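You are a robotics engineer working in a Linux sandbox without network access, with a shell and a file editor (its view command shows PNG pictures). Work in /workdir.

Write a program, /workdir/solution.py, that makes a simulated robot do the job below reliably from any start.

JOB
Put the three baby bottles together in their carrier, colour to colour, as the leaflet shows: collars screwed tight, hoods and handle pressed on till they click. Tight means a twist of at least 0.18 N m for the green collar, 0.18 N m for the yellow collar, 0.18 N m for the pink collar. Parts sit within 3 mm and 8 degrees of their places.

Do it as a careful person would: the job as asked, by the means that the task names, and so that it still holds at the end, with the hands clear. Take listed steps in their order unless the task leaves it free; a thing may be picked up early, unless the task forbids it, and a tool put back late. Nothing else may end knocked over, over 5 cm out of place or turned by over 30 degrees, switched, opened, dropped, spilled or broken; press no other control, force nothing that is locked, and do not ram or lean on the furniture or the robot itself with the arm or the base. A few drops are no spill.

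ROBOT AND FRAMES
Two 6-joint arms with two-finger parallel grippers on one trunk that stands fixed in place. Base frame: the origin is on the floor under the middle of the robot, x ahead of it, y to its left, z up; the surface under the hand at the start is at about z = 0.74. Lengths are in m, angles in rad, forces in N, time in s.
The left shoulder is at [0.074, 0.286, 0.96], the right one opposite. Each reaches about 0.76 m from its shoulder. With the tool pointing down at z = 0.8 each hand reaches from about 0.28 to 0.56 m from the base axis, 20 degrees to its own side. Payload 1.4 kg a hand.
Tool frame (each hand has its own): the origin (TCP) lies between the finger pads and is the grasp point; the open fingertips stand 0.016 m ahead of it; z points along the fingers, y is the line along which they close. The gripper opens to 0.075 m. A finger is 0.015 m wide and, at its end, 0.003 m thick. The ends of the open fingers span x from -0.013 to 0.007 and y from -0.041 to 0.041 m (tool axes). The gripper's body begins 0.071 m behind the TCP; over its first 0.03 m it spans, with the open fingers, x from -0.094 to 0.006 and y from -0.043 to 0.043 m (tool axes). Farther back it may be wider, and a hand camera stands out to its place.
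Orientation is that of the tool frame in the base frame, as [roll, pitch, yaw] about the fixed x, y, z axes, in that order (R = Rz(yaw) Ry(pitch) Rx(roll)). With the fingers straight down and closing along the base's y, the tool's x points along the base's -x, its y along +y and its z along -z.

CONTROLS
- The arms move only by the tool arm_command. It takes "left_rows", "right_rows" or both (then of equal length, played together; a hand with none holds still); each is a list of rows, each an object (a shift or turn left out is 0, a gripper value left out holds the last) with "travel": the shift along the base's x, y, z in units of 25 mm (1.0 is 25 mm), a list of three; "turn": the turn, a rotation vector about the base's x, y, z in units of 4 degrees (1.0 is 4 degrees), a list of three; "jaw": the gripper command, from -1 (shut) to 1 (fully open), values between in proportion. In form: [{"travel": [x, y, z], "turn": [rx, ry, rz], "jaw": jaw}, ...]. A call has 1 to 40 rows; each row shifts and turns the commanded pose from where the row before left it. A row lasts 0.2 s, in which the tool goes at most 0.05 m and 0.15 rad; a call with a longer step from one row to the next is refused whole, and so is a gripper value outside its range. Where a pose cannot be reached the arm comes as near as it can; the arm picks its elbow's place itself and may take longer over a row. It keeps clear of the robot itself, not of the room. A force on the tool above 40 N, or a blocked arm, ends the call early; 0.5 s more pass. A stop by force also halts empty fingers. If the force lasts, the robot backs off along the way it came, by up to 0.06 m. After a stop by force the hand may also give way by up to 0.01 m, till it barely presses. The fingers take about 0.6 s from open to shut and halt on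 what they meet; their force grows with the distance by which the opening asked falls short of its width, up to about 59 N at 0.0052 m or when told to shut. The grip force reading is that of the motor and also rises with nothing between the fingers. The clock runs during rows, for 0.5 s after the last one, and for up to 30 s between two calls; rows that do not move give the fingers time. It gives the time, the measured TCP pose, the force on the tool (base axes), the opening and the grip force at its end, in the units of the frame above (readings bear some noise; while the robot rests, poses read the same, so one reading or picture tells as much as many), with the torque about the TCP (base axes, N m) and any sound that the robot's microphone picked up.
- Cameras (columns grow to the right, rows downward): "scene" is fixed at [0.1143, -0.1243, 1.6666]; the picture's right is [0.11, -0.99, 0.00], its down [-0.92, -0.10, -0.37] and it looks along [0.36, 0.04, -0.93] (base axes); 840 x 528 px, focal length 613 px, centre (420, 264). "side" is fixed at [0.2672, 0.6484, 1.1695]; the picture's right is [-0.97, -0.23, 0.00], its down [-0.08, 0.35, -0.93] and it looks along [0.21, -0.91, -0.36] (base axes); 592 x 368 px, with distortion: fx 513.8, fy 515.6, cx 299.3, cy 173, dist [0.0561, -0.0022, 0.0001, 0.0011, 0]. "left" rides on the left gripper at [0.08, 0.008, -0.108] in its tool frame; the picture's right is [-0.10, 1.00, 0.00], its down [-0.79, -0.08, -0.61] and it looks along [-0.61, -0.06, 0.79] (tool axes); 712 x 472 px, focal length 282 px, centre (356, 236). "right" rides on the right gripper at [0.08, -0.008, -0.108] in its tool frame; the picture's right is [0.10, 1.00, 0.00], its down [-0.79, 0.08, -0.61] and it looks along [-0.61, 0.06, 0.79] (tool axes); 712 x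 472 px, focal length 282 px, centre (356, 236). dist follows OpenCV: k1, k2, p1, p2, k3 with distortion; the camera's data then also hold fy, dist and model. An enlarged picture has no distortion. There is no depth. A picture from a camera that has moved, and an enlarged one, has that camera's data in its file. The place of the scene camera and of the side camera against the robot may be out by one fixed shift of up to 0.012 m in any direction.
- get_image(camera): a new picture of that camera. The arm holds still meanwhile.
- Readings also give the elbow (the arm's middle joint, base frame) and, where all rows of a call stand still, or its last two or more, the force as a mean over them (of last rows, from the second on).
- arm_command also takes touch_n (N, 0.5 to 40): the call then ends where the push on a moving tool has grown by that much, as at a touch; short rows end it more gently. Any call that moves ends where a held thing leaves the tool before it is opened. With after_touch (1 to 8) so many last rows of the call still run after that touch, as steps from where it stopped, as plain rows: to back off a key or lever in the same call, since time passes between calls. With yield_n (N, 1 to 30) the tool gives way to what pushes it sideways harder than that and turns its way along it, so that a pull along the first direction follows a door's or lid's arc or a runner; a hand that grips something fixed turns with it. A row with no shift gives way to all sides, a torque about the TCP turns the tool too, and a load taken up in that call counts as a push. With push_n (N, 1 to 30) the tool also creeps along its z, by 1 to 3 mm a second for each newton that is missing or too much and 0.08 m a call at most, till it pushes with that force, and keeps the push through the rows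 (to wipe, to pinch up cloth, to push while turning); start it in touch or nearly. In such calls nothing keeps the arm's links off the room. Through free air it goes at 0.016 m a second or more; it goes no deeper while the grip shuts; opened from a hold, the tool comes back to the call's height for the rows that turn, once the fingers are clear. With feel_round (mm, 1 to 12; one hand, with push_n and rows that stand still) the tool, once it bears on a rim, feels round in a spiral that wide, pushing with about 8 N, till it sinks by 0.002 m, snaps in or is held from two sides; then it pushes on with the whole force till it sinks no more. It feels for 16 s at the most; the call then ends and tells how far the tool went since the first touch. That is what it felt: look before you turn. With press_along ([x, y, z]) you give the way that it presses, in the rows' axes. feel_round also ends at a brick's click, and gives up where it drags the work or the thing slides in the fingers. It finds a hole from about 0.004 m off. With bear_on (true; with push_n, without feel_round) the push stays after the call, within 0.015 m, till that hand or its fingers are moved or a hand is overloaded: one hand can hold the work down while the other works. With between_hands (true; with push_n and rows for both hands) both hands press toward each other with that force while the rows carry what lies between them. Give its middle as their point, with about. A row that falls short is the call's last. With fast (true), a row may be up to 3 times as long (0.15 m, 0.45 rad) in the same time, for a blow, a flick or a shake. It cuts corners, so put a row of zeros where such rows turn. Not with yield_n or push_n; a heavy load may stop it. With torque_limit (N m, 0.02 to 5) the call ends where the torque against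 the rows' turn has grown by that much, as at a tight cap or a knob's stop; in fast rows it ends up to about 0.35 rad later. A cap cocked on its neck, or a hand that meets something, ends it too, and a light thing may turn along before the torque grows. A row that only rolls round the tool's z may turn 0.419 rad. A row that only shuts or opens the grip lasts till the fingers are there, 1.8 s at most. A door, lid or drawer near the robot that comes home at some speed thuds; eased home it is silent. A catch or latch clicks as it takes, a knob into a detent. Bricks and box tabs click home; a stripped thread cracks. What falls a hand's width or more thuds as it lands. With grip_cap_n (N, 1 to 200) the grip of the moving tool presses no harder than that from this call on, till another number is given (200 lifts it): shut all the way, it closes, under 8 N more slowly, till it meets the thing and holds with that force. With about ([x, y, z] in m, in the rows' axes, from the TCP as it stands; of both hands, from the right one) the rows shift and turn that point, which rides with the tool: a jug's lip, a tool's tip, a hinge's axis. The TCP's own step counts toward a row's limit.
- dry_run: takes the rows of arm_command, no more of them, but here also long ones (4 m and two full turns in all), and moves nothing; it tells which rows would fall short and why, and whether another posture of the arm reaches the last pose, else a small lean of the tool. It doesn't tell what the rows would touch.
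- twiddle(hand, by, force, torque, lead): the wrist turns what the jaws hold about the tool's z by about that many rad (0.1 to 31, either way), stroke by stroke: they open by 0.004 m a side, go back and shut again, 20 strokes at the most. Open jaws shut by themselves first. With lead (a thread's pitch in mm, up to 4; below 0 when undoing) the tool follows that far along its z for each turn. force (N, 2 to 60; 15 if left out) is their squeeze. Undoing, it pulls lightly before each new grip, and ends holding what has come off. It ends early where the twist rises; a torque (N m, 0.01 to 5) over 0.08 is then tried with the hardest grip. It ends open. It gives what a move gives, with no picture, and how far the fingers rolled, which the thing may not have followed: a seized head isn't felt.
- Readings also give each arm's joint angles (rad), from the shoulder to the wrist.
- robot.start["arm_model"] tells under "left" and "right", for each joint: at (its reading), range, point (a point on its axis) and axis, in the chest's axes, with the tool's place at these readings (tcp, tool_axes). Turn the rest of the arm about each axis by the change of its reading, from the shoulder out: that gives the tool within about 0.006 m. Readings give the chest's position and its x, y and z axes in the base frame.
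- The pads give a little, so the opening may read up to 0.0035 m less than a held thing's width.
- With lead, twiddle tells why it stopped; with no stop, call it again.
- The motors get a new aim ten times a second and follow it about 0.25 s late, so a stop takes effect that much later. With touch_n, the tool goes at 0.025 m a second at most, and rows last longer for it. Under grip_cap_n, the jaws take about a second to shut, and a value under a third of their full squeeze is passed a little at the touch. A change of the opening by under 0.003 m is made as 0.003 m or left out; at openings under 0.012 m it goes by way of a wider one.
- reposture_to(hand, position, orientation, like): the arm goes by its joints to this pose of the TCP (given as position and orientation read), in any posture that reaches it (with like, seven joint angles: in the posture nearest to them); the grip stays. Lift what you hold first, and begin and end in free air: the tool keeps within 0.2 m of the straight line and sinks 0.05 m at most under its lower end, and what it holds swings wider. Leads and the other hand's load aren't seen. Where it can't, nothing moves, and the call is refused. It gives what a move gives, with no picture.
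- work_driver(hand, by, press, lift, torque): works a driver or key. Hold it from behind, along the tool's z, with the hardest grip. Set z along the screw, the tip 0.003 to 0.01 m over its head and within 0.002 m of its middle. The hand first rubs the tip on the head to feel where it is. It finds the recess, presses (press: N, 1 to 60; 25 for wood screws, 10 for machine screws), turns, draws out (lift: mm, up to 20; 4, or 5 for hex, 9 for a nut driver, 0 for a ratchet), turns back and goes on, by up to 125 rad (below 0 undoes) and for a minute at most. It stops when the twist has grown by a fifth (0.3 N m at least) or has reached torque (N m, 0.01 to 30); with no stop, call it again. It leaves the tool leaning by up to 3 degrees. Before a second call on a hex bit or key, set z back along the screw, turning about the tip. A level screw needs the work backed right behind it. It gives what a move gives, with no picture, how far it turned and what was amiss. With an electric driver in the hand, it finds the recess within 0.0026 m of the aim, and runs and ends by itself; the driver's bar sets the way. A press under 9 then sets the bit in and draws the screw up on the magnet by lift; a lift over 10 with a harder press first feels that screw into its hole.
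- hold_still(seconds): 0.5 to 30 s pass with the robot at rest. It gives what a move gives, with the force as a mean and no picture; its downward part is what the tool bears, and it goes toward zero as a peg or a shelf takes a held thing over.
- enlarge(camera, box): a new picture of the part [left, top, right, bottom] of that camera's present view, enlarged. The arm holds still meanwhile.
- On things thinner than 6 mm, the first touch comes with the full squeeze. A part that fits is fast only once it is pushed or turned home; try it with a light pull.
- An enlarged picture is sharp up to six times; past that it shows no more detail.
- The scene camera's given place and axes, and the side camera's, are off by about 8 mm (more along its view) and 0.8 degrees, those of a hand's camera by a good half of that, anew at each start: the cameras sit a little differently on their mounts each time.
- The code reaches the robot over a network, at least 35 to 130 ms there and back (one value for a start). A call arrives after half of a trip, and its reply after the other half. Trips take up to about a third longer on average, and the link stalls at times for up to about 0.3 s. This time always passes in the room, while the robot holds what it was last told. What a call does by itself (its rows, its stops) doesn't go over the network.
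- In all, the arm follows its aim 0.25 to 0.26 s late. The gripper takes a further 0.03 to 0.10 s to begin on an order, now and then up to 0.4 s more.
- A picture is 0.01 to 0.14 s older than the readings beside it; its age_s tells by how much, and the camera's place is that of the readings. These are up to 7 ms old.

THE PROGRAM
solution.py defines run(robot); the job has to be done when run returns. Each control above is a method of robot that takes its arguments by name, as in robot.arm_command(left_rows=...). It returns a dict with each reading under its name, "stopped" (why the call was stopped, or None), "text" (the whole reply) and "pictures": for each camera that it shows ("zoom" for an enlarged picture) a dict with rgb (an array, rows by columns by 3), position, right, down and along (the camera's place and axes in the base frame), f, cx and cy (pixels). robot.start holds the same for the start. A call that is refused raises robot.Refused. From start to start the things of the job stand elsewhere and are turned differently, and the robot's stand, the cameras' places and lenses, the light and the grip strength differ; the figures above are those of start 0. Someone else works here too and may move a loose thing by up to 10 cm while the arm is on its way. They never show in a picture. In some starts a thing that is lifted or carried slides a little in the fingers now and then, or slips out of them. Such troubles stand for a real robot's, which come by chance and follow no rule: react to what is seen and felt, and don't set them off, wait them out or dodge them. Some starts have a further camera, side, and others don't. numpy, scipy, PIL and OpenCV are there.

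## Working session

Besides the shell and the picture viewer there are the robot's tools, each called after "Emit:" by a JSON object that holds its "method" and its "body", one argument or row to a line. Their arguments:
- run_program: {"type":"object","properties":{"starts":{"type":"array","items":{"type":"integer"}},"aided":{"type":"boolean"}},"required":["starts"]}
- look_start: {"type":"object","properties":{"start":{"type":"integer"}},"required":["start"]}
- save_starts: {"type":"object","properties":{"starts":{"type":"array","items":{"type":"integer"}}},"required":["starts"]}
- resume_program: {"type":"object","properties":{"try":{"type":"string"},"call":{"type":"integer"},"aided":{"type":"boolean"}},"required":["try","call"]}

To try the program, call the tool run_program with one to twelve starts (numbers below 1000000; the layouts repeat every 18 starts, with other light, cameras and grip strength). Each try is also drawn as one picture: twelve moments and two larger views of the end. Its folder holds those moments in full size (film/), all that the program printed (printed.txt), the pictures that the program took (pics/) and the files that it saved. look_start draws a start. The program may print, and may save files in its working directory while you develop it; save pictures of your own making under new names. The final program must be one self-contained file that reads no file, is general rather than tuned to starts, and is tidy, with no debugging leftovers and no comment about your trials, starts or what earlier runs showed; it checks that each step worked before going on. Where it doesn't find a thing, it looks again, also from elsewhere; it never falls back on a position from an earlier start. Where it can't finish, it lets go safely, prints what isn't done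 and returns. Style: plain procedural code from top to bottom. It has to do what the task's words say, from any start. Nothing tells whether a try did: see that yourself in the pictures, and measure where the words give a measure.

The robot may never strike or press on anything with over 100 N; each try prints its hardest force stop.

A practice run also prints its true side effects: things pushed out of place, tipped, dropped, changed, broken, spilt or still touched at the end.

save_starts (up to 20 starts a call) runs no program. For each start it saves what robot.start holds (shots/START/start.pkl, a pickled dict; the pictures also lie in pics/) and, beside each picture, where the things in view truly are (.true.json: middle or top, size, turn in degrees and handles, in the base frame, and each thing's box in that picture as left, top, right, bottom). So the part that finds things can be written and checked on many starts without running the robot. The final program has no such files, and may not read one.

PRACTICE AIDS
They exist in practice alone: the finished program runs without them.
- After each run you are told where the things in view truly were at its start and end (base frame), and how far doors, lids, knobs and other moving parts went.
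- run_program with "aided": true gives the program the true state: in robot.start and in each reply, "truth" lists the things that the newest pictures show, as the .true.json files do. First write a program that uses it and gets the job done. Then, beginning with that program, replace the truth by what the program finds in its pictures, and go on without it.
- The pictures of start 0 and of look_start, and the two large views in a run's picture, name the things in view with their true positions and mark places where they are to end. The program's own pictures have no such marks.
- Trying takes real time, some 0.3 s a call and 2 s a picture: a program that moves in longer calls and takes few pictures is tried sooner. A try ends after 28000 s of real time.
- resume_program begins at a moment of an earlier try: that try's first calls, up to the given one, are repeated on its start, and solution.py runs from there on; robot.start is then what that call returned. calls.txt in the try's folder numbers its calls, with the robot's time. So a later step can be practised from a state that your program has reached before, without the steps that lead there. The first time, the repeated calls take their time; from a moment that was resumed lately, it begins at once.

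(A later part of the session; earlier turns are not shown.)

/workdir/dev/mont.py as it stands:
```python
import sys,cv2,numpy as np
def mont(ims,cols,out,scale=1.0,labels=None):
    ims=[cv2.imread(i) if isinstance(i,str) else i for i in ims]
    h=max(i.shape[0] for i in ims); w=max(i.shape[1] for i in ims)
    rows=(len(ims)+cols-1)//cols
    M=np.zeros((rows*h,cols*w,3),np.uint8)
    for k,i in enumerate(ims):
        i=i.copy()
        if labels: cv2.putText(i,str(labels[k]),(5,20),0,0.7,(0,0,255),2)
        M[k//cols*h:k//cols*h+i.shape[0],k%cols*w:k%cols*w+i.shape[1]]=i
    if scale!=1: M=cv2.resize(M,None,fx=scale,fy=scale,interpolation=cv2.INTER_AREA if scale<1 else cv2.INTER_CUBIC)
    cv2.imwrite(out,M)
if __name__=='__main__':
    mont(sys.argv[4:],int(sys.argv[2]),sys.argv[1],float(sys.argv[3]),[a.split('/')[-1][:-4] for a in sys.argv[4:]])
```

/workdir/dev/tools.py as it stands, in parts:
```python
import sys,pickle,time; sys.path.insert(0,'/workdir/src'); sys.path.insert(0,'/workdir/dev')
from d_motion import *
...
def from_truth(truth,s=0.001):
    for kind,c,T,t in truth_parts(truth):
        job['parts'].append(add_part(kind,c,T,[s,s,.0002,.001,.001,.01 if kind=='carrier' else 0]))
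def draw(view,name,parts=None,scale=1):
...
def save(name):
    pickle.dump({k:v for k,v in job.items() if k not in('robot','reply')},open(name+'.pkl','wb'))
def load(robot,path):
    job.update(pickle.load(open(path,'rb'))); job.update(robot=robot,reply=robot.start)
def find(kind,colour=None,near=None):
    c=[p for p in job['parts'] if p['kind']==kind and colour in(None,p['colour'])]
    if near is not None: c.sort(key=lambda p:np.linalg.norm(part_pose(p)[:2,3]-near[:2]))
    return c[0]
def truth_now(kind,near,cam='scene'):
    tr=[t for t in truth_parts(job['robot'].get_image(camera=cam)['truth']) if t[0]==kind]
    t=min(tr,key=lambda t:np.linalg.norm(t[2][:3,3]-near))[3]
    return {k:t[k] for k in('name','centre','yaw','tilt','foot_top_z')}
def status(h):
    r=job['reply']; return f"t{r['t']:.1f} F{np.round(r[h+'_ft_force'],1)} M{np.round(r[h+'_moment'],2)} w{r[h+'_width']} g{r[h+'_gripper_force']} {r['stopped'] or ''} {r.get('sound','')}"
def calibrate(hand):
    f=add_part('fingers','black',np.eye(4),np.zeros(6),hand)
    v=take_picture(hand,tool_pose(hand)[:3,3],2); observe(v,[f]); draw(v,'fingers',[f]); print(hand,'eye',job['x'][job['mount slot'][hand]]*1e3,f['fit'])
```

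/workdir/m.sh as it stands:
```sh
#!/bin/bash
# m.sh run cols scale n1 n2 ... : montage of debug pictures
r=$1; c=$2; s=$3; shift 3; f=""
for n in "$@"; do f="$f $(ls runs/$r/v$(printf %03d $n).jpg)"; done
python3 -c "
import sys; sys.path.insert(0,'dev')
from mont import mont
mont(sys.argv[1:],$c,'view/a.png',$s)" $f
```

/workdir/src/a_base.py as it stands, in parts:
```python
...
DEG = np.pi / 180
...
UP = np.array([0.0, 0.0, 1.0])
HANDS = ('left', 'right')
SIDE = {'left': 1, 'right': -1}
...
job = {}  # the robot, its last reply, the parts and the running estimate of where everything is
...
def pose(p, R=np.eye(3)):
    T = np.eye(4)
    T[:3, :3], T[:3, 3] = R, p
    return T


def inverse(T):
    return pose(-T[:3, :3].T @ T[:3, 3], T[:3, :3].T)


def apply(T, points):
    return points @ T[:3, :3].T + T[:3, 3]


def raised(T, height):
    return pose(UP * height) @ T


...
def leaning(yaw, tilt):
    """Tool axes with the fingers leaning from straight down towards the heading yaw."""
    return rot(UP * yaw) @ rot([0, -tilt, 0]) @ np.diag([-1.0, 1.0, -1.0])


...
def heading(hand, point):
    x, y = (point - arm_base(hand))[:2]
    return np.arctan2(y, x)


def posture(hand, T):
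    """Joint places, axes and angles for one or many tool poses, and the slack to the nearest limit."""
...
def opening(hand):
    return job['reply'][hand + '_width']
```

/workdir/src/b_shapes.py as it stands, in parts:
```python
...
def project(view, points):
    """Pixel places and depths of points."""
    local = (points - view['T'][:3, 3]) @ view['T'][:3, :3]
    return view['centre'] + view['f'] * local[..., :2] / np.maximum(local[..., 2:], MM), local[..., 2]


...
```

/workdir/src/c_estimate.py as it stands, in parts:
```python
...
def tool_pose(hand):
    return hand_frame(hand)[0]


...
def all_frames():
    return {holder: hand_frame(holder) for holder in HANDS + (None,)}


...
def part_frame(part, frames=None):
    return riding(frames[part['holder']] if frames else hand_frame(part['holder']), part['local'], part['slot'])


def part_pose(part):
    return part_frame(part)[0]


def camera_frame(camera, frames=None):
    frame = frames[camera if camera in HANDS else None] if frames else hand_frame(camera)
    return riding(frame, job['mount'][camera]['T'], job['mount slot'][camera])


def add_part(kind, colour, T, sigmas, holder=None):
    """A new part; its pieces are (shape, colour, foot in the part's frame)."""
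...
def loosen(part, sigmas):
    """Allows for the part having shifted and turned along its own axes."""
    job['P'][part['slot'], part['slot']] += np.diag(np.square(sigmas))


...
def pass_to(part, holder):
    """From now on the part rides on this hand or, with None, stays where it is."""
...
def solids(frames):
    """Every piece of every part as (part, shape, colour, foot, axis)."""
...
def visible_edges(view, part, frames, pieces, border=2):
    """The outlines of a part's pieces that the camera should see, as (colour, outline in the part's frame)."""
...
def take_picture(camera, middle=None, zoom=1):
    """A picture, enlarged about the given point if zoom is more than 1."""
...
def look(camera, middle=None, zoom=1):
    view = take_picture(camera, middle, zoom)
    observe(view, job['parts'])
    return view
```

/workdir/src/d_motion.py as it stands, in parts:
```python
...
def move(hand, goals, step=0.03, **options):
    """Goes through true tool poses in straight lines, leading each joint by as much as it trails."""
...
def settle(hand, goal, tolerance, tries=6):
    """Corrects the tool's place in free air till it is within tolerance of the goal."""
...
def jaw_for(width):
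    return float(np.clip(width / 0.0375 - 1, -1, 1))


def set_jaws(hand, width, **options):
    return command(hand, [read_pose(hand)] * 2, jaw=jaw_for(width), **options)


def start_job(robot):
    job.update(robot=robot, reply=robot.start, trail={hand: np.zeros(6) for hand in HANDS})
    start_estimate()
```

View /workdir/view/a.png

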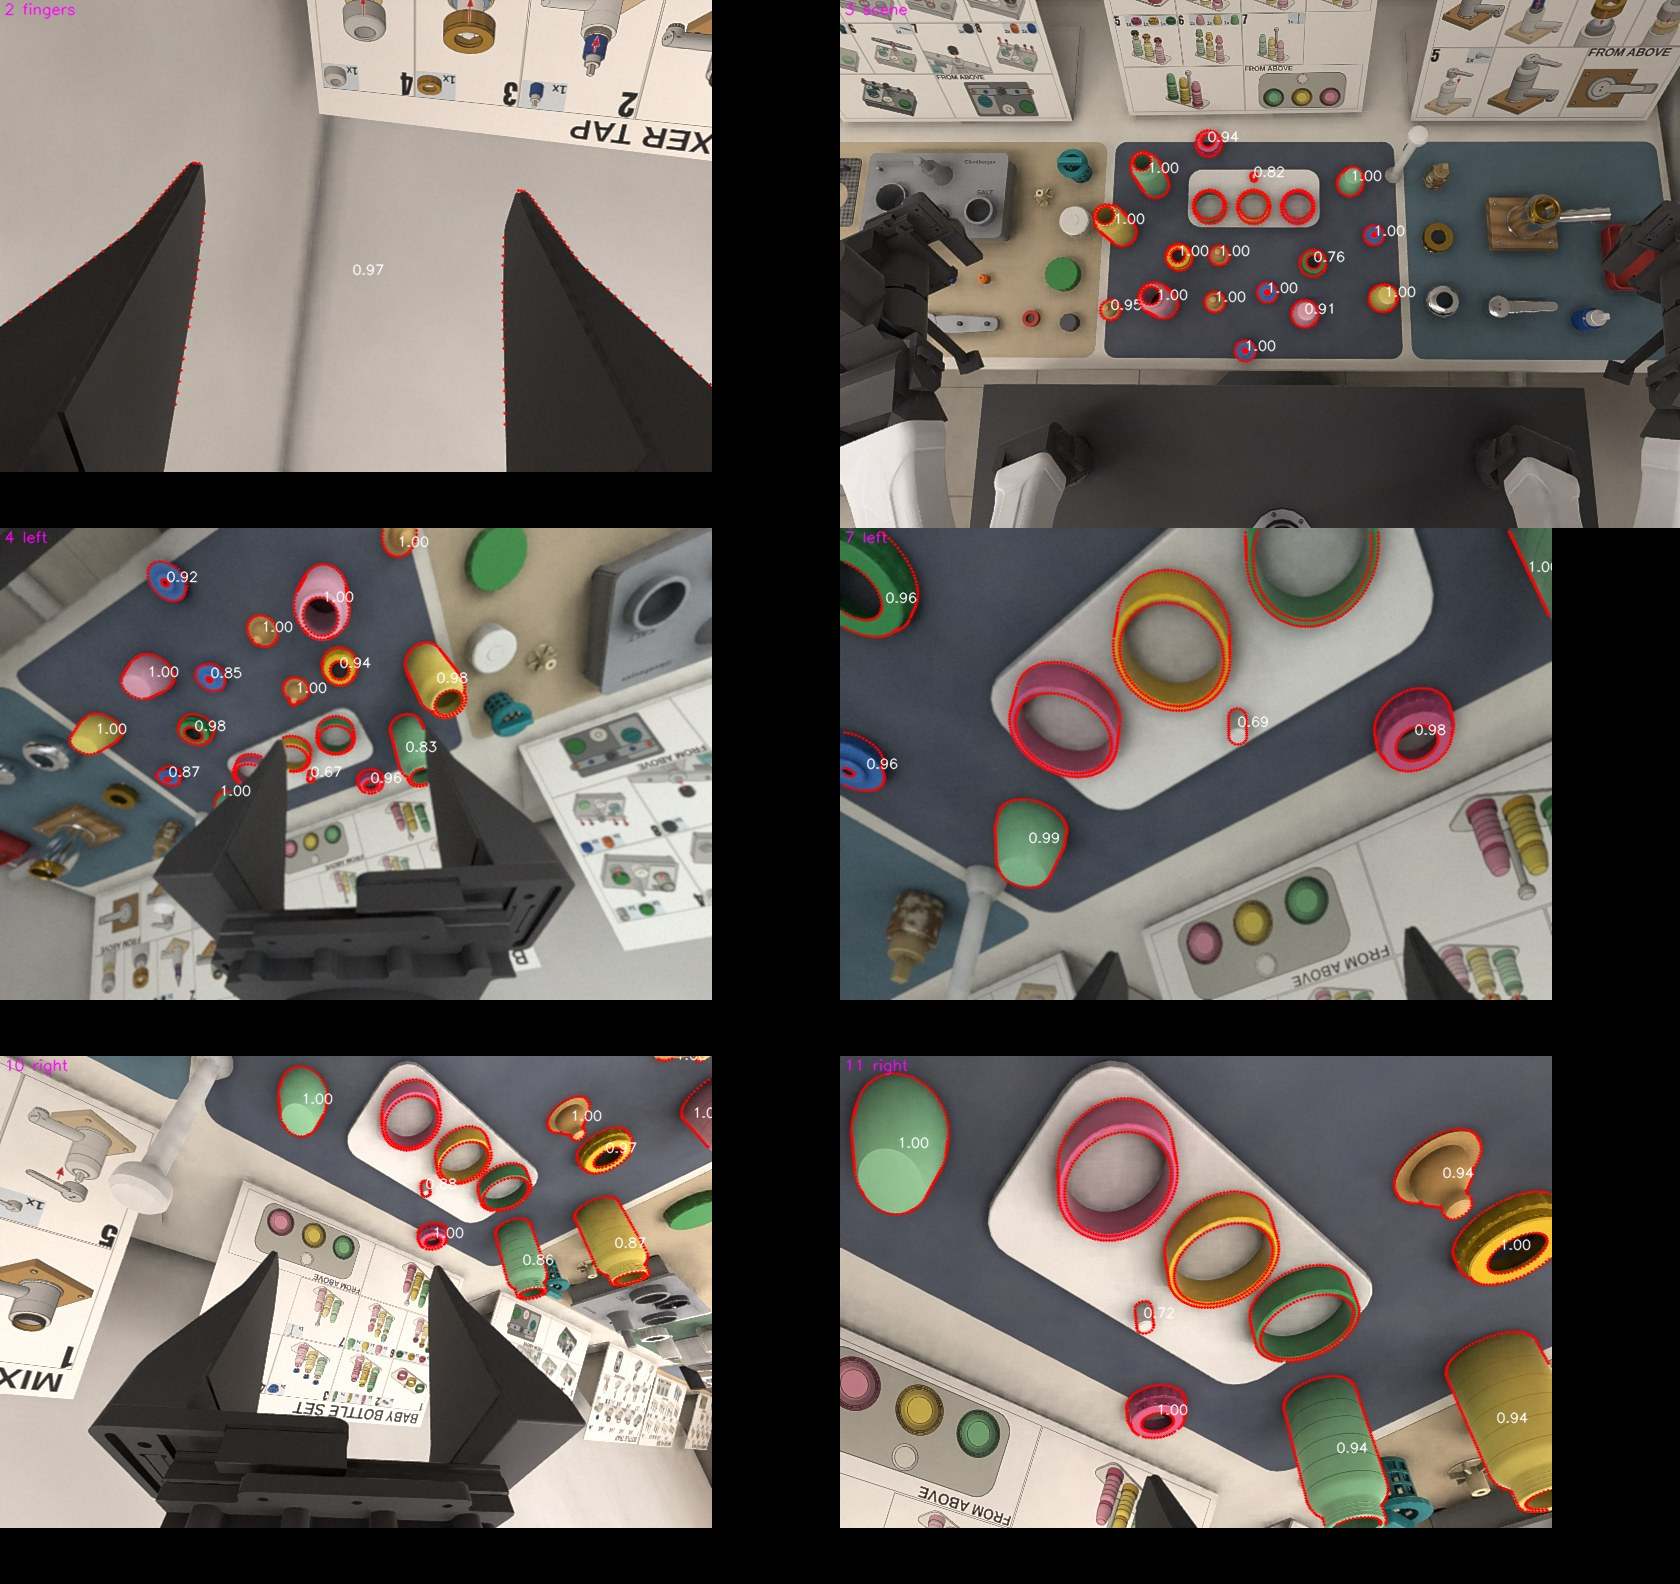

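```bash
cd /workdir; cat >> dev/tools.py <<'E'
def at(h,p,tilt,dyaw=0): p=np.array(p); return pose(p,leaning(heading(h,p)+dyaw*DEG,tilt*DEG))
TIP={'bottle':62,'vent':6,'teat':5,'collar':2.5,'hood':3,'handle':110}
def grasp_pose(kind,foot,yaw,tilt):
    R=leaning(yaw,tilt)
    return pose(foot+UP*TIP[kind]*MM-2.5*MM*np.array([np.cos(yaw),np.sin(yaw),0])-R@[.0065,0,.0165],R)
def transit(h,goal,z=1.0,**k):
    A=tool_pose(h); move(h,[raised(A,z-A[2,3]),raised(goal,z-goal[2,3]),goal],**k)
def rep(p): T=part_pose(p); return f"{p['name']} {np.round(T[:3,3]*1e3,1)} tilt {np.round(T[:2,2]/DEG,1)} fit {p['fit']:.2f}/{p['seen']}"
def xpick(h,p,tilt=35,dyaw=0,force=20):
    foot=part_pose(p)[:3,3]; yaw=heading(h,foot)+dyaw*DEG; k=p['kind']
    g=lambda: grasp_pose(k,part_pose(p)[:3,3],yaw,tilt*DEG)
    up=SHAPES[k]['height']-TIP[k]*MM+.015
    transit(h,raised(g(),up),jaw=jaw_for(2*SHAPES[k]['radius']+.018)); draw(look(h),'hover')
    settle(h,raised(g(),up),.002,2); move(h,[raised(g(),.006)],.01); draw(look(h,foot+UP*.02,1.6),'near'); settle(h,g(),.0015,3)
    print('grasp miss',(g()-tool_pose(h))[:3,3]*1e3,status(h))
    set_jaws(h,0,grip_cap_n=force); print('shut',status(h))
    loosen(p,[.0015,.0015,.0003,.02,.02,0]); pass_to(p,h)
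    move(h,[raised(tool_pose(h),.025)],.01); loosen(p,[.0005,.0005,.0005,.02,.02,0])
    draw(look(h,part_pose(p)[:3,3]+UP*SHAPES[k]['height']/2,1.6 if k=='bottle' else 2.5),'held'); print('held',rep(p),'in tool',(inverse(tool_pose(h))@part_pose(p))[:3,3]*1e3,status(h))
def hold_pose(h,p,foot,yaw):
    """tool pose that stands the held part upright at foot"""
    L=inverse(tool_pose(h))@part_pose(p); a=L[:3,2]
    R=leaning(yaw,np.arctan2(-a[0],-a[2])); b=R@a; R=rot(np.cross(b,UP))@R
    return pose(foot-R@L[:3,3],R)
def xalign(h,p,seat,gap,dyaw=0,zoom=2.2,go=True,tol=.0007):
    yaw=heading(h,seat())+dyaw*DEG
    g=lambda d: hold_pose(h,p,seat()+UP*d,yaw)
    if go:
        transit(h,g(gap+.012)); loosen(p,[.0005,.0005,.0005,.01,.01,0]); draw(look(h,seat()+UP*(gap+.01),1.4),'over')
    for i in range(7):
        move(h,[g(gap)],.01); v=look(h,seat()+UP*(gap+.005),zoom); m=(part_pose(p)[:3,3]-seat()-UP*gap)*1e3; print('  off',m,part_pose(p)[:2,2]/DEG)
        if np.linalg.norm(m[:2])<tol*1e3 and abs(m[2])<2: break
    draw(v,'aligned'); return g
def xrelease(h,p,w=None):
    pass_to(p,None); set_jaws(h,w or opening(h)+.012); loosen(p,[.001,.001,.003,.03,.03,0])
    T=tool_pose(h); move(h,[raised(T,.02)],.01); draw(look(h,part_pose(p)[:3,3],2.2),'released'); print('released',rep(p),truth_now(p['kind'],part_pose(p)[:3,3],h))
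E
cat > solution.py <<'E'
import sys; sys.path.insert(0,'/workdir/dev')
from tools import *
def run(robot):
    start_job(robot)
    for h in HANDS:
        move(h,[raised(tool_pose(h),.05),at(h,[.33,.42*SIDE[h],1.05],60)]); calibrate(h)
    from_truth(robot.get_image(camera='scene')['truth'])
    look('scene')
    for h in HANDS[::-1]:
        s=SIDE[h]
        for p,tilt,dy in (([.33,.2*s,1.0],5,0),([.45,.1*s,.98],25,0)):
            move(h,[at(h,p,tilt,dy)]); look(h)
        if h=='right': move(h,[at(h,[.3,.42*s,1.05],20)])
    h='left'; car=find('carrier')
    for c in ('green','yellow'):
        b=find('bottle',c); xpick(h,b)
        seat=lambda: apply(part_pose(car),RING_AT[c])
        g=xalign(h,b,seat,.025,zoom=1.6)
        for d in (.015,.005,-.001):
            move(h,[g(d)],.005); print(d,(part_pose(b)[:3,3]-seat())*1e3,status(h))
        xrelease(h,b)
    save('s1'); print('SAVED',job['reply']['t'])
    b=find('bottle','green'); v=find('vent',near=np.array([.31,.02])); xpick(h,v,dyaw=-10)
    seat=lambda: apply(part_pose(b),UP*.100)
    g=xalign(h,v,seat,.015)
    save('s2'); print('SAVED',job['reply']['t'])
    for d in (.011,.007,.004):
        move(h,[g(d)],.004); print(d,(part_pose(v)[:3,3]-seat())*1e3,status(h)); loosen(v,[.0005,.0005,.001,.03,.03,0]); draw(look(h,seat()+UP*.015,3),'in'); print('   ',(part_pose(v)[:3,3]-seat())*1e3,rep(v))
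    xrelease(h,v); save('s3'); print('SAVED',job['reply']['t'])
E
```

```text
(no output)
```

Emit:
{"method": "run_program", "body": {
  "starts": [14],
  "aided": true
}}

```text
start 14: the program ran to its end; ended at 106 s after 111 calls; force stops 0; side effects: none; picture: runs/009_start14/film.png
truly, at the start (base frame, m): bottle carrier middle [0.482, 0.045, 0.753], turned -90.0 degrees; green baby bottle middle [0.507, 0.219, 0.796], turned -77.0 degrees; vent insert middle [0.314, 0.021, 0.749], turned 17.0 degrees; bottle teat middle [0.299, 0.11, 0.758], turned 38.0 degrees; yellow baby bottle middle [0.42, 0.273, 0.796], turned -113.0 degrees; vent insert middle [0.217, 0.057, 0.749], turned 160.0 degrees; bottle teat middle [0.285, 0.287, 0.758], turned 87.0 degrees; pink baby bottle middle [0.295, 0.196, 0.796], turned -144.0 degrees; vent insert middle [0.414, -0.161, 0.749], turned -56.0 degrees; bottle teat middle [0.38, 0.104, 0.758], turned 17.0 degrees; green collar middle [0.366, -0.057, 0.749], turned 76.0 degrees; green hood middle [0.51, -0.124, 0.763], turned 103.0 degrees; yellow collar middle [0.376, 0.173, 0.749], turned 90.0 degrees; yellow hood middle [0.306, -0.174, 0.763], turned 180.0 degrees; pink collar middle [0.584, 0.127, 0.749], turned 86.0 degrees; pink hood middle [0.279, -0.042, 0.763], turned -74.0 degrees
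truly, at the end (base frame, m): bottle carrier middle [0.482, 0.045, 0.753], turned -90.0 degrees; green baby bottle middle [0.463, 0.121, 0.803], turned -90.0 degrees; vent insert middle [0.463, 0.121, 0.857], turned 45.0 degrees; bottle teat middle [0.299, 0.11, 0.758], turned 38.0 degrees; yellow baby bottle middle [0.463, 0.045, 0.803], turned -140.0 degrees; vent insert middle [0.217, 0.057, 0.749], turned 160.0 degrees; bottle teat middle [0.285, 0.287, 0.758], turned 87.0 degrees; pink baby bottle middle [0.295, 0.196, 0.796], turned -144.0 degrees; vent insert middle [0.414, -0.161, 0.749], turned -56.0 degrees; bottle teat middle [0.38, 0.104, 0.758], turned 17.0 degrees; green collar middle [0.366, -0.057, 0.749], turned 76.0 degrees; green hood middle [0.51, -0.124, 0.763], turned 103.0 degrees; yellow collar middle [0.376, 0.173, 0.749], turned 90.0 degrees; yellow hood middle [0.306, -0.174, 0.763], turned 180.0 degrees; pink collar middle [0.584, 0.127, 0.749], turned 86.0 degrees; pink hood middle [0.279, -0.042, 0.763], turned -74.0 degrees
5  
0.005 [0.65 0.06 5.31] t46.2 F[ 0.6 -1.6  1.6] M[0.   0.05 0.03] w0.046 g17.7  
-0.001 [ 0.89  0.59 -1.  ] t47.1 F[-0.1 -0.9  2.4] M[0.   0.1  0.03] w0.046 g17.9  
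released green bottle [463.8 121.2 744.8] tilt [-0.3  0.3] fit 0.56/163 {'name': 'green baby bottle', 'centre': [0.462, 0.122, 0.803], 'yaw': -91.0, 'tilt': 0, 'foot_top_z': [0.747, 0.859]}
grasp miss [ 0.94 -0.08 -2.15] t57.9 F[ 4.8  0.7 -1.5] M[-0.08  0.11 -0.04] w0.066 g0.0  
shut t59.7 F[-0.4  0.3 -0.5] M[0.   0.   0.05] w0.046 g16.8  
held yellow bottle [419.4 274.2 764.9] tilt [ 2.2 -0.5] fit 0.70/368 in tool [40.72 -0.63 71.42] t60.8 F[ 0.  -0.2 -3.8] M[ 0.   -0.06  0.01] w0.046 g16.4  
  off [-0.58  1.92 -1.77] [-0.22 -0.29]
  off [-3.11  1.82 -4.51] [ 0.32 -0.27]
  off [-0.68 -0.49 -0.33] [0.15 0.04]
  off [-0.08 -0.07 -0.28] [ 0.02 -0.07]
0.015 [ 1.05 -1.23 15.09] t71.5 F[-1.7  1.1  2. ] M[0.05 0.07 0.02] w0.046 g16.1  
0.005 [-0.8  -0.64  2.18] t72.7 F[-0.2  0.3  1.5] M[ 0.05  0.08 -0.03] w0.046 g16.6  
-0.001 [ 1.72 -0.19  0.  ] t73.4 F[-1.9  0.2  2. ] M[0.02 0.04 0.  ] w0.046 g16.3  
released yellow bottle [463.2  44.5 744.2] tilt [0. 0.] fit 0.80/166 {'name': 'yellow baby bottle', 'centre': [0.463, 0.045, 0.803], 'yaw': -140.0, 'tilt': 0, 'foot_top_z': [0.747, 0.859]}
SAVED 75.5
grasp miss [ 0.58  1.25 -0.05] t85.5 F[-4.1  3.3  1.1] M[ 0.   -0.04  0.08] w0.0524 g0.2  
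shut t87.3 F[-0.8  1.3 -0.8] M[-0.02 -0.01  0.02] w0.0322 g18.7  
held blue vent [314.9  21.  767.3] tilt [-0.2  0.1] fit 0.36/168 in tool [10.62  0.87 21.78] t88.4 F[ 0.2  0.3 -3.4] M[-0.05 -0.03  0.06] w0.0322 g18.3  
  off [ 1.26 -0.62 -0.61] [-0.33  0.13]
  off [-1.44  2.89 -2.69] [0.5  0.03]
  off [ 0.36  1.85 -0.61] [ 0.15 -0.1 ]
  off [3.6  0.56 0.84] [-0.64  0.19]
  off [ 0.61 -0.01  1.01] [-0.22 -0.11]
SAVED 99.0
0.011 [ 1.74 -0.36 11.8 ] t100.4 F[1.2 0.7 2.9] M[ 0.09  0.04 -0.03] w0.0322 g19.0  
    [ 2.46 -0.69 12.54] blue vent [464.7 120.6 858.2] tilt [-0.6  0.2] fit 0.30/173
0.007 [ 5.02 -2.33 12.15] t101.7 F[ 2.2 -0.7  3.7] M[ 0.09  0.06 -0.01] w0.0322 g19.0  
    [ 5.26 -2.21 12.33] blue vent [467.5 119.1 858. ] tilt [-1.4  0.6] fit 0.32/171
0.004 [ 6.79 -4.22 11.04] t103.2 F[-5.1  1.5  4.4] M[ 0.02 -0.07  0.05] w0.0322 g19.6  
    [ 7.55 -4.   11.78] blue vent [469.8 117.3 857.4] tilt [-2.   1.1] fit 0.28/121
released blue vent [469.8 117.3 857.4] tilt [-2.   1.1] fit 0.00/162 {'name': 'vent insert', 'centre': [0.463, 0.121, 0.857], 'yaw': 45.0, 'tilt': 0, 'foot_top_z': [0.848, 0.865]}
SAVED 105.5
```

```bash
cd /workdir; ls runs/009_start14/v*.jpg | wc -l; head -20 runs/009_start14/printed.txt; ./m.sh 009_start14 3 .85 4 5 7 8 15 16 17 18 19 20 22 23
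```

```text
23
left eye [ 1.21 -1.68 -2.69  0.1  -1.59 -3.14] 1.0
right eye [-0.61 -1.26  9.65 -0.19 -0.66 -2.2 ] 0.9705882352941176
grasp miss [0.5  0.16 0.97] t28.9 F[-0.1  0.6  1.4] M[ 0.01  0.07 -0.01] w0.066 g0.2  
shut t31.1 F[-1.9 -0.1  0.9] M[0.01 0.03 0.01] w0.046 g17.8  
held green bottle [507.3 217.5 763.9] tilt [0.3 0.3] fit 0.69/227 in tool [38.1  -0.29 69.48] t32.2 F[ 0.3 -0.3 -2.8] M[-0.03 -0.09  0.04] w0.046 g17.7  
  off [-2.02  0.52 -1.72] [ 0.24 -0.09]
  off [ 1.31  0.07 -1.59] [-0.32 -0.1 ]
  off [ 1.87 -0.34 -0.55] [-0.48  0.04]
  off [-1.21  0.54 -1.95] [ 0.07 -0.04]
  off [ 1.15 -0.52  0.63] [-0.15  0.07]
  off [ 1.41 -1.34  2.68] [-0.32  0.29]
  off [-0.7  -0.54  1.1 ] [0.11 0.19]
0.015 [-0.22 -1.12 15.03] t45.0 F[0.2 0.2 1.8] M[ 0.01  0.11 -0.01] w0.046 g17.5  
0.005 [0.65 0.06 5.31] t46.2 F[ 0.6 -1.6  1.6] M[0.   0.05 0.03] w0.046 g17.7  
-0.001 [ 0.89  0.59 -1.  ] t47.1 F[-0.1 -0.9  2.4] M[0.   0.1  0.03] w0.046 g17.9  
released green bottle [463.8 121.2 744.8] tilt [-0.3  0.3] fit 0.56/163 {'name': 'green baby bottle', 'centre': [0.462, 0.122, 0.803], 'yaw': -91.0, 'tilt': 0, 'foot_top_z': [0.747, 0.859]}
grasp miss [ 0.94 -0.08 -2.15] t57.9 F[ 4.8  0.7 -1.5] M[-0.08  0.11 -0.04] w0.066 g0.0  
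shut t59.7 F[-0.4  0.3 -0.5] M[0.   0.   0.05] w0.046 g16.8  
held yellow bottle [419.4 274.2 764.9] tilt [ 2.2 -0.5] fit 0.70/368 in tool [40.72 -0.63 71.42] t60.8 F[ 0.  -0.2 -3.8] M[ 0.   -0.06  0.01] w0.046 g16.4  
  off [-0.58  1.92 -1.77] [-0.22 -0.29]
```

View /workdir/view/a.png

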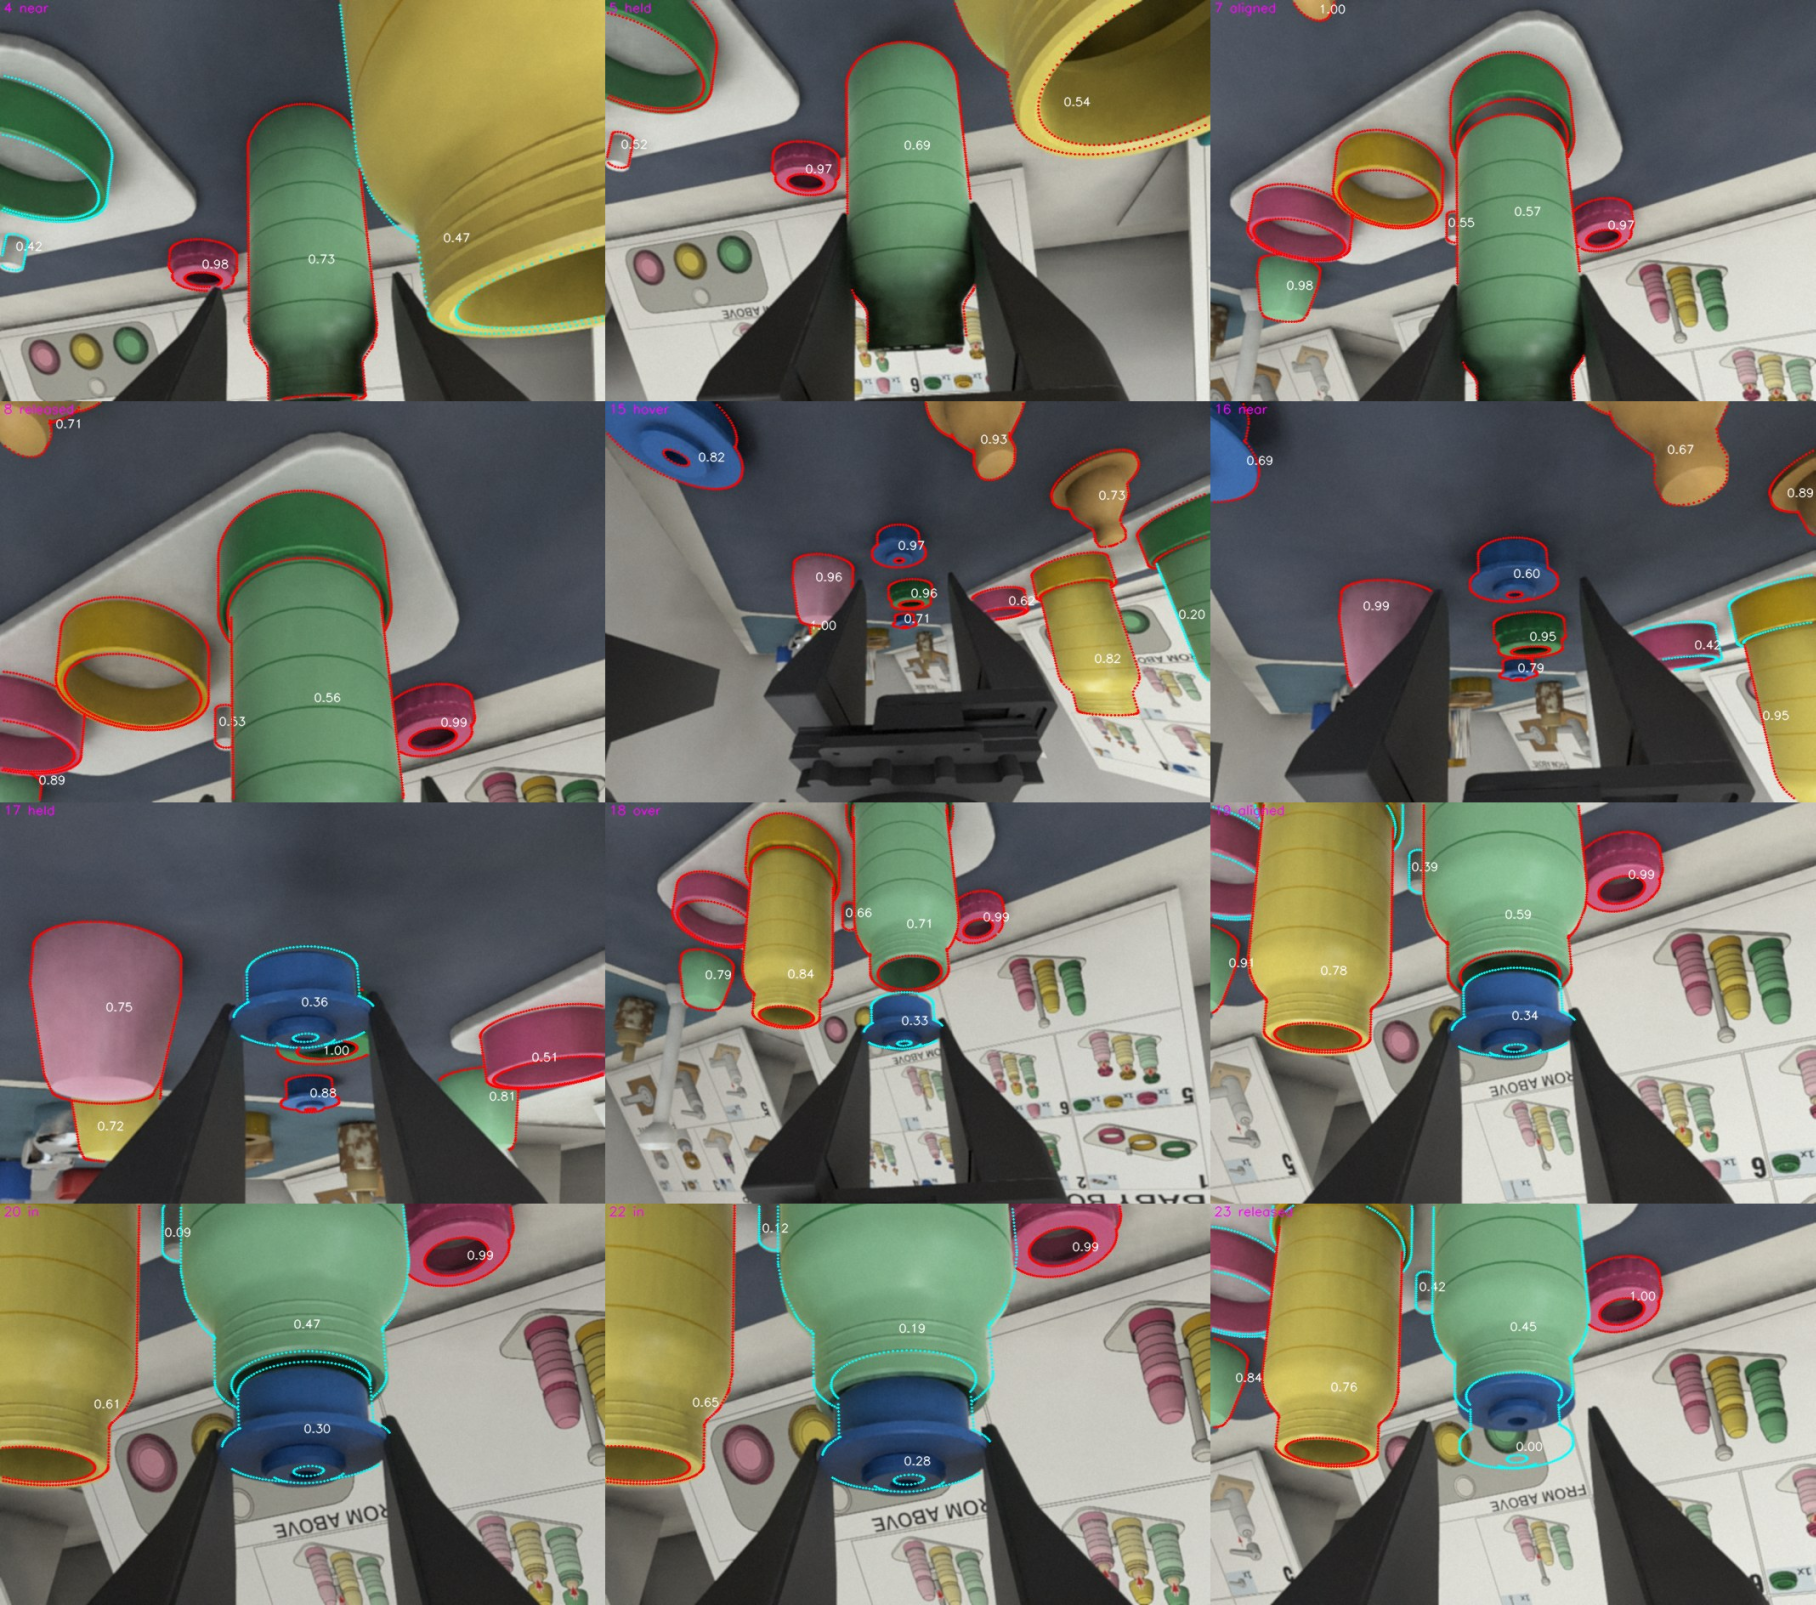

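```bash
cd /workdir; tail -32 runs/009_start14/calls.txt | cut -c1-110; python3 - <<'E'
import sys,pickle; sys.path.insert(0,'src')
from a_base import *
np.set_printoptions(precision=2,suppress=True,linewidth=200)
L=pickle.load(open('runs/007_start14/log.pkl','rb'))
A=[];Y=[]
for tag,h,C,R,t,f in L[4:]:
    a=posture(h,R); e=posture(h,C)['angles']-a['angles']; J=np.c_[np.cross(a['axes'],R[:3,3]-a['points']),a['axes']].T
    M=np.linalg.inv(J.T)[:3]; A.append(np.c_[M*e,M]); Y.append(f)
A=np.concatenate(A);Y=np.concatenate(Y); x=np.linalg.lstsq(A,Y,rcond=1e-6)[0]; print(x,(A@x-Y).std(),Y.std())
E
cat >> dev/tools.py <<'E'
def keep(view,name):
    job.setdefault('kept',[]); d={k:v for k,v in job.items() if k not in('robot','kept')}; d['reply']={k:v for k,v in job['reply'].items() if k not in('pictures','truth')}
    v={k:view[k] for k in('camera','f','centre','T')}; v['rgb']=(view['rgb']*255).round().astype(np.uint8)
    pickle.dump((v,d),open(f"k_{name}.pkl",'wb'))
def unkeep(path):
    v,d=pickle.load(open(path,'rb')); job.clear(); job.update(d); v['rgb']=v['rgb'].astype(np.float32)/255; return v
E
cat > solution.py <<'E'
import sys; sys.path.insert(0,'/workdir/dev')
from tools import *
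def shot(h,p,name,zoom,z=None):
    T=part_pose(p); v=take_picture(h,T[:3,3]+UP*(SHAPES[p['kind']]['height']/2 if z is None else z),zoom); keep(v,name)
def run(robot):
    start_job(robot)
    for h in HANDS:
        move(h,[raised(tool_pose(h),.05),at(h,[.33,.42*SIDE[h],1.05],60)]); calibrate(h)
    from_truth(robot.get_image(camera='scene')['truth'],.0005)
    job['parts'].append(add_part('handle','white',pose([.535,-.225,.74]),[.01,.01,.0002,.001,.001,0]))
    draw(look('scene'),'s'); print(rep(find('handle')))
    for h in HANDS[::-1]:
        s=SIDE[h]
        for p,tilt,dy in (([.33,.2*s,1.0],5,0),([.45,.1*s,.98],25,0)):
            move(h,[at(h,p,tilt,dy)]); draw(look(h),'s')
        if h=='right':
            todo=[(find('vent',near=np.array([.41,-.16])),-30),(find('collar','green'),20),(find('hood','green'),0),(find('handle'),0)]
        else: todo=[(find('teat',near=np.array([.3,.11])),-25),(find('bottle','yellow'),15),(find('carrier'),0)]
        for p,dy in todo:
            k=p['kind']; foot=part_pose(p)[:3,3]; yaw=heading(h,foot)+dy*DEG
            if k=='carrier':
                for i,(t,z) in enumerate(((35,.06),(10,.09))):
                    transit(h,pose(foot+UP*z,leaning(yaw,t*DEG))); look(h)
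                    for nm,o,zm in (('ring',RING_AT['yellow'],3),('ringb',RING_AT['green'],2.5),('peg',PEG_AT,6)): keep(take_picture(h,apply(part_pose(p),o)+UP*.01,zm),f'{nm}{i}')
                continue
            H=SHAPES[k]['height']
            for i,(t,z,b) in enumerate(((42,max(.03,H-.03),.03),(30,H+.03,0),(8,H+.04,0))):
                if k=='handle' and i==2: continue
                if k=='handle' and i==1: t,z,b=20,.09,.06
                g=pose(foot+UP*z-b*np.array([np.cos(yaw),np.sin(yaw),0]),leaning(yaw,t*DEG)); transit(h,g,z=.97); look(h)
                if H<.05: shot(h,p,f'{k}{i}',4 if H<.04 else 3.3)
                else: shot(h,p,f'{k}{i}top',3.5,H-.02); shot(h,p,f'{k}{i}low',3.5,.015); shot(h,p,f'{k}{i}',1.4)
        transit(h,at(h,[.3,.42*s,1.05],20),z=1.0)
    print(rep(find('handle')))
E
```

```text
80 80.4 s get_image
81 81.6 s arm_command
82 82.4 s arm_command
83 83.5 s arm_command
84 83.6 s enlarge
85 84.8 s arm_command
86 85.5 s arm_command
87 87.3 s arm_command
88 88.4 s arm_command
89 88.5 s enlarge
90 93.0 s arm_command
91 93.1 s enlarge
92 94.4 s arm_command
93 94.4 s enlarge
94 95.5 s arm_command
95 95.5 s enlarge
96 96.6 s arm_command
97 96.7 s enlarge
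98 97.9 s arm_command
99 98.0 s enlarge
100 99.0 s arm_command
101 99.1 s enlarge
102 100.4 s arm_command
103 100.4 s enlarge
104 101.7 s arm_command
105 101.7 s enlarge
106 103.2 s arm_command
107 103.3 s enlarge
108 104.3 s arm_command
109 105.5 s arm_command
110 105.5 s enlarge
111 105.9 s get_image
[-30.92 -56.74 -11.5  -19.9    2.3   -0.88 113.54   0.06   0.24   0.06  60.9  -95.8 ] 1.9490108612498642 2.780293376705379
```

Emit:
{"method": "run_program", "body": {
  "starts": [14],
  "aided": true
}}

```text
start 14: the program ran to its end; ended at 105 s after 90 calls; force stops 0; side effects: none; picture: runs/010_start14/film.png
truly, at the start (base frame, m): bottle carrier middle [0.482, 0.045, 0.753], turned -90.0 degrees; green baby bottle middle [0.507, 0.219, 0.796], turned -77.0 degrees; vent insert middle [0.314, 0.021, 0.749], turned 17.0 degrees; bottle teat middle [0.299, 0.11, 0.758], turned 38.0 degrees; yellow baby bottle middle [0.42, 0.273, 0.796], turned -113.0 degrees; vent insert middle [0.217, 0.057, 0.749], turned 160.0 degrees; bottle teat middle [0.285, 0.287, 0.758], turned 87.0 degrees; pink baby bottle middle [0.295, 0.196, 0.796], turned -144.0 degrees; vent insert middle [0.414, -0.161, 0.749], turned -56.0 degrees; bottle teat middle [0.38, 0.104, 0.758], turned 17.0 degrees; green collar middle [0.366, -0.057, 0.749], turned 76.0 degrees; green hood middle [0.51, -0.124, 0.763], turned 103.0 degrees; yellow collar middle [0.376, 0.173, 0.749], turned 90.0 degrees; yellow hood middle [0.306, -0.174, 0.763], turned 180.0 degrees; pink collar middle [0.584, 0.127, 0.749], turned 86.0 degrees; pink hood middle [0.279, -0.042, 0.763], turned -74.0 degrees
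truly, at the end (base frame, m): bottle carrier middle [0.482, 0.045, 0.753], turned -90.0 degrees; green baby bottle middle [0.507, 0.219, 0.796], turned -77.0 degrees; vent insert middle [0.314, 0.021, 0.749], turned 17.0 degrees; bottle teat middle [0.299, 0.11, 0.758], turned 38.0 degrees; yellow baby bottle middle [0.42, 0.273, 0.796], turned -113.0 degrees; vent insert middle [0.217, 0.057, 0.749], turned 160.0 degrees; bottle teat middle [0.285, 0.287, 0.758], turned 87.0 degrees; pink baby bottle middle [0.267, 0.24, 0.764], turned -137.0 degrees; vent insert middle [0.414, -0.161, 0.749], turned -56.0 degrees; bottle teat middle [0.38, 0.104, 0.758], turned 17.0 degrees; green collar middle [0.324, -0.11, 0.749], turned 71.0 degrees; green hood middle [0.51, -0.124, 0.763], turned 103.0 degrees; yellow collar middle [0.376, 0.173, 0.749], turned 90.0 degrees; yellow hood middle [0.306, -0.174, 0.763], turned 180.0 degrees; pink collar middle [0.584, 0.127, 0.749], turned 86.0 degrees; pink hood middle [0.279, -0.042, 0.763], turned -74.0 degrees
left eye [ 1.21 -1.68 -2.69  0.1  -1.59 -3.14] 1.0
right eye [-0.61 -1.26  9.65 -0.19 -0.66 -2.2 ] 0.9705882352941176
white handle [ 532.5 -205.9  740. ] tilt [-0.  0.] fit 0.53/83
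white handle [ 526.9 -202.1  740.1] tilt [0. 0.] fit 0.04/114
```

```bash
cd /workdir; cat > dev/prof.py <<'E'
from tools import *
from mont import mont
import glob,os
def show(path,fit=True):
    v=unkeep(path); nm=os.path.basename(path)[2:-4]
    im=np.ascontiguousarray((v['rgb'][:,:,::-1]**.7*255).astype(np.uint8))
    fr=all_frames(); v['T']=camera_frame(v['camera'],fr)[0]; pcs=solids(fr)
    for p in job['parts']:
        T=part_frame(p,fr)[0]
        for c,e in visible_edges(v,p,fr,pcs):
            for u in project(v,apply(T,e['points']))[0]: cv2.circle(im,tuple(int(t) for t in u*8),5,(0,0,255),-1,cv2.LINE_AA,3)
    cv2.putText(im,nm,(4,14),0,.5,(255,0,255),1,cv2.LINE_AA)
    return im
if __name__=='__main__':
    mont([show(f'/workdir/runs/{sys.argv[1]}/k_{n}.pkl') for n in sys.argv[2:]],3,'/workdir/view/a.png',.9)
E
cd dev; python3 prof.py 010_start14 vent0 vent1 vent2 teat0 teat1 teat2 hood0 hood1 collar0 ring0 ring1 peg0
```

```text
(no output)
```

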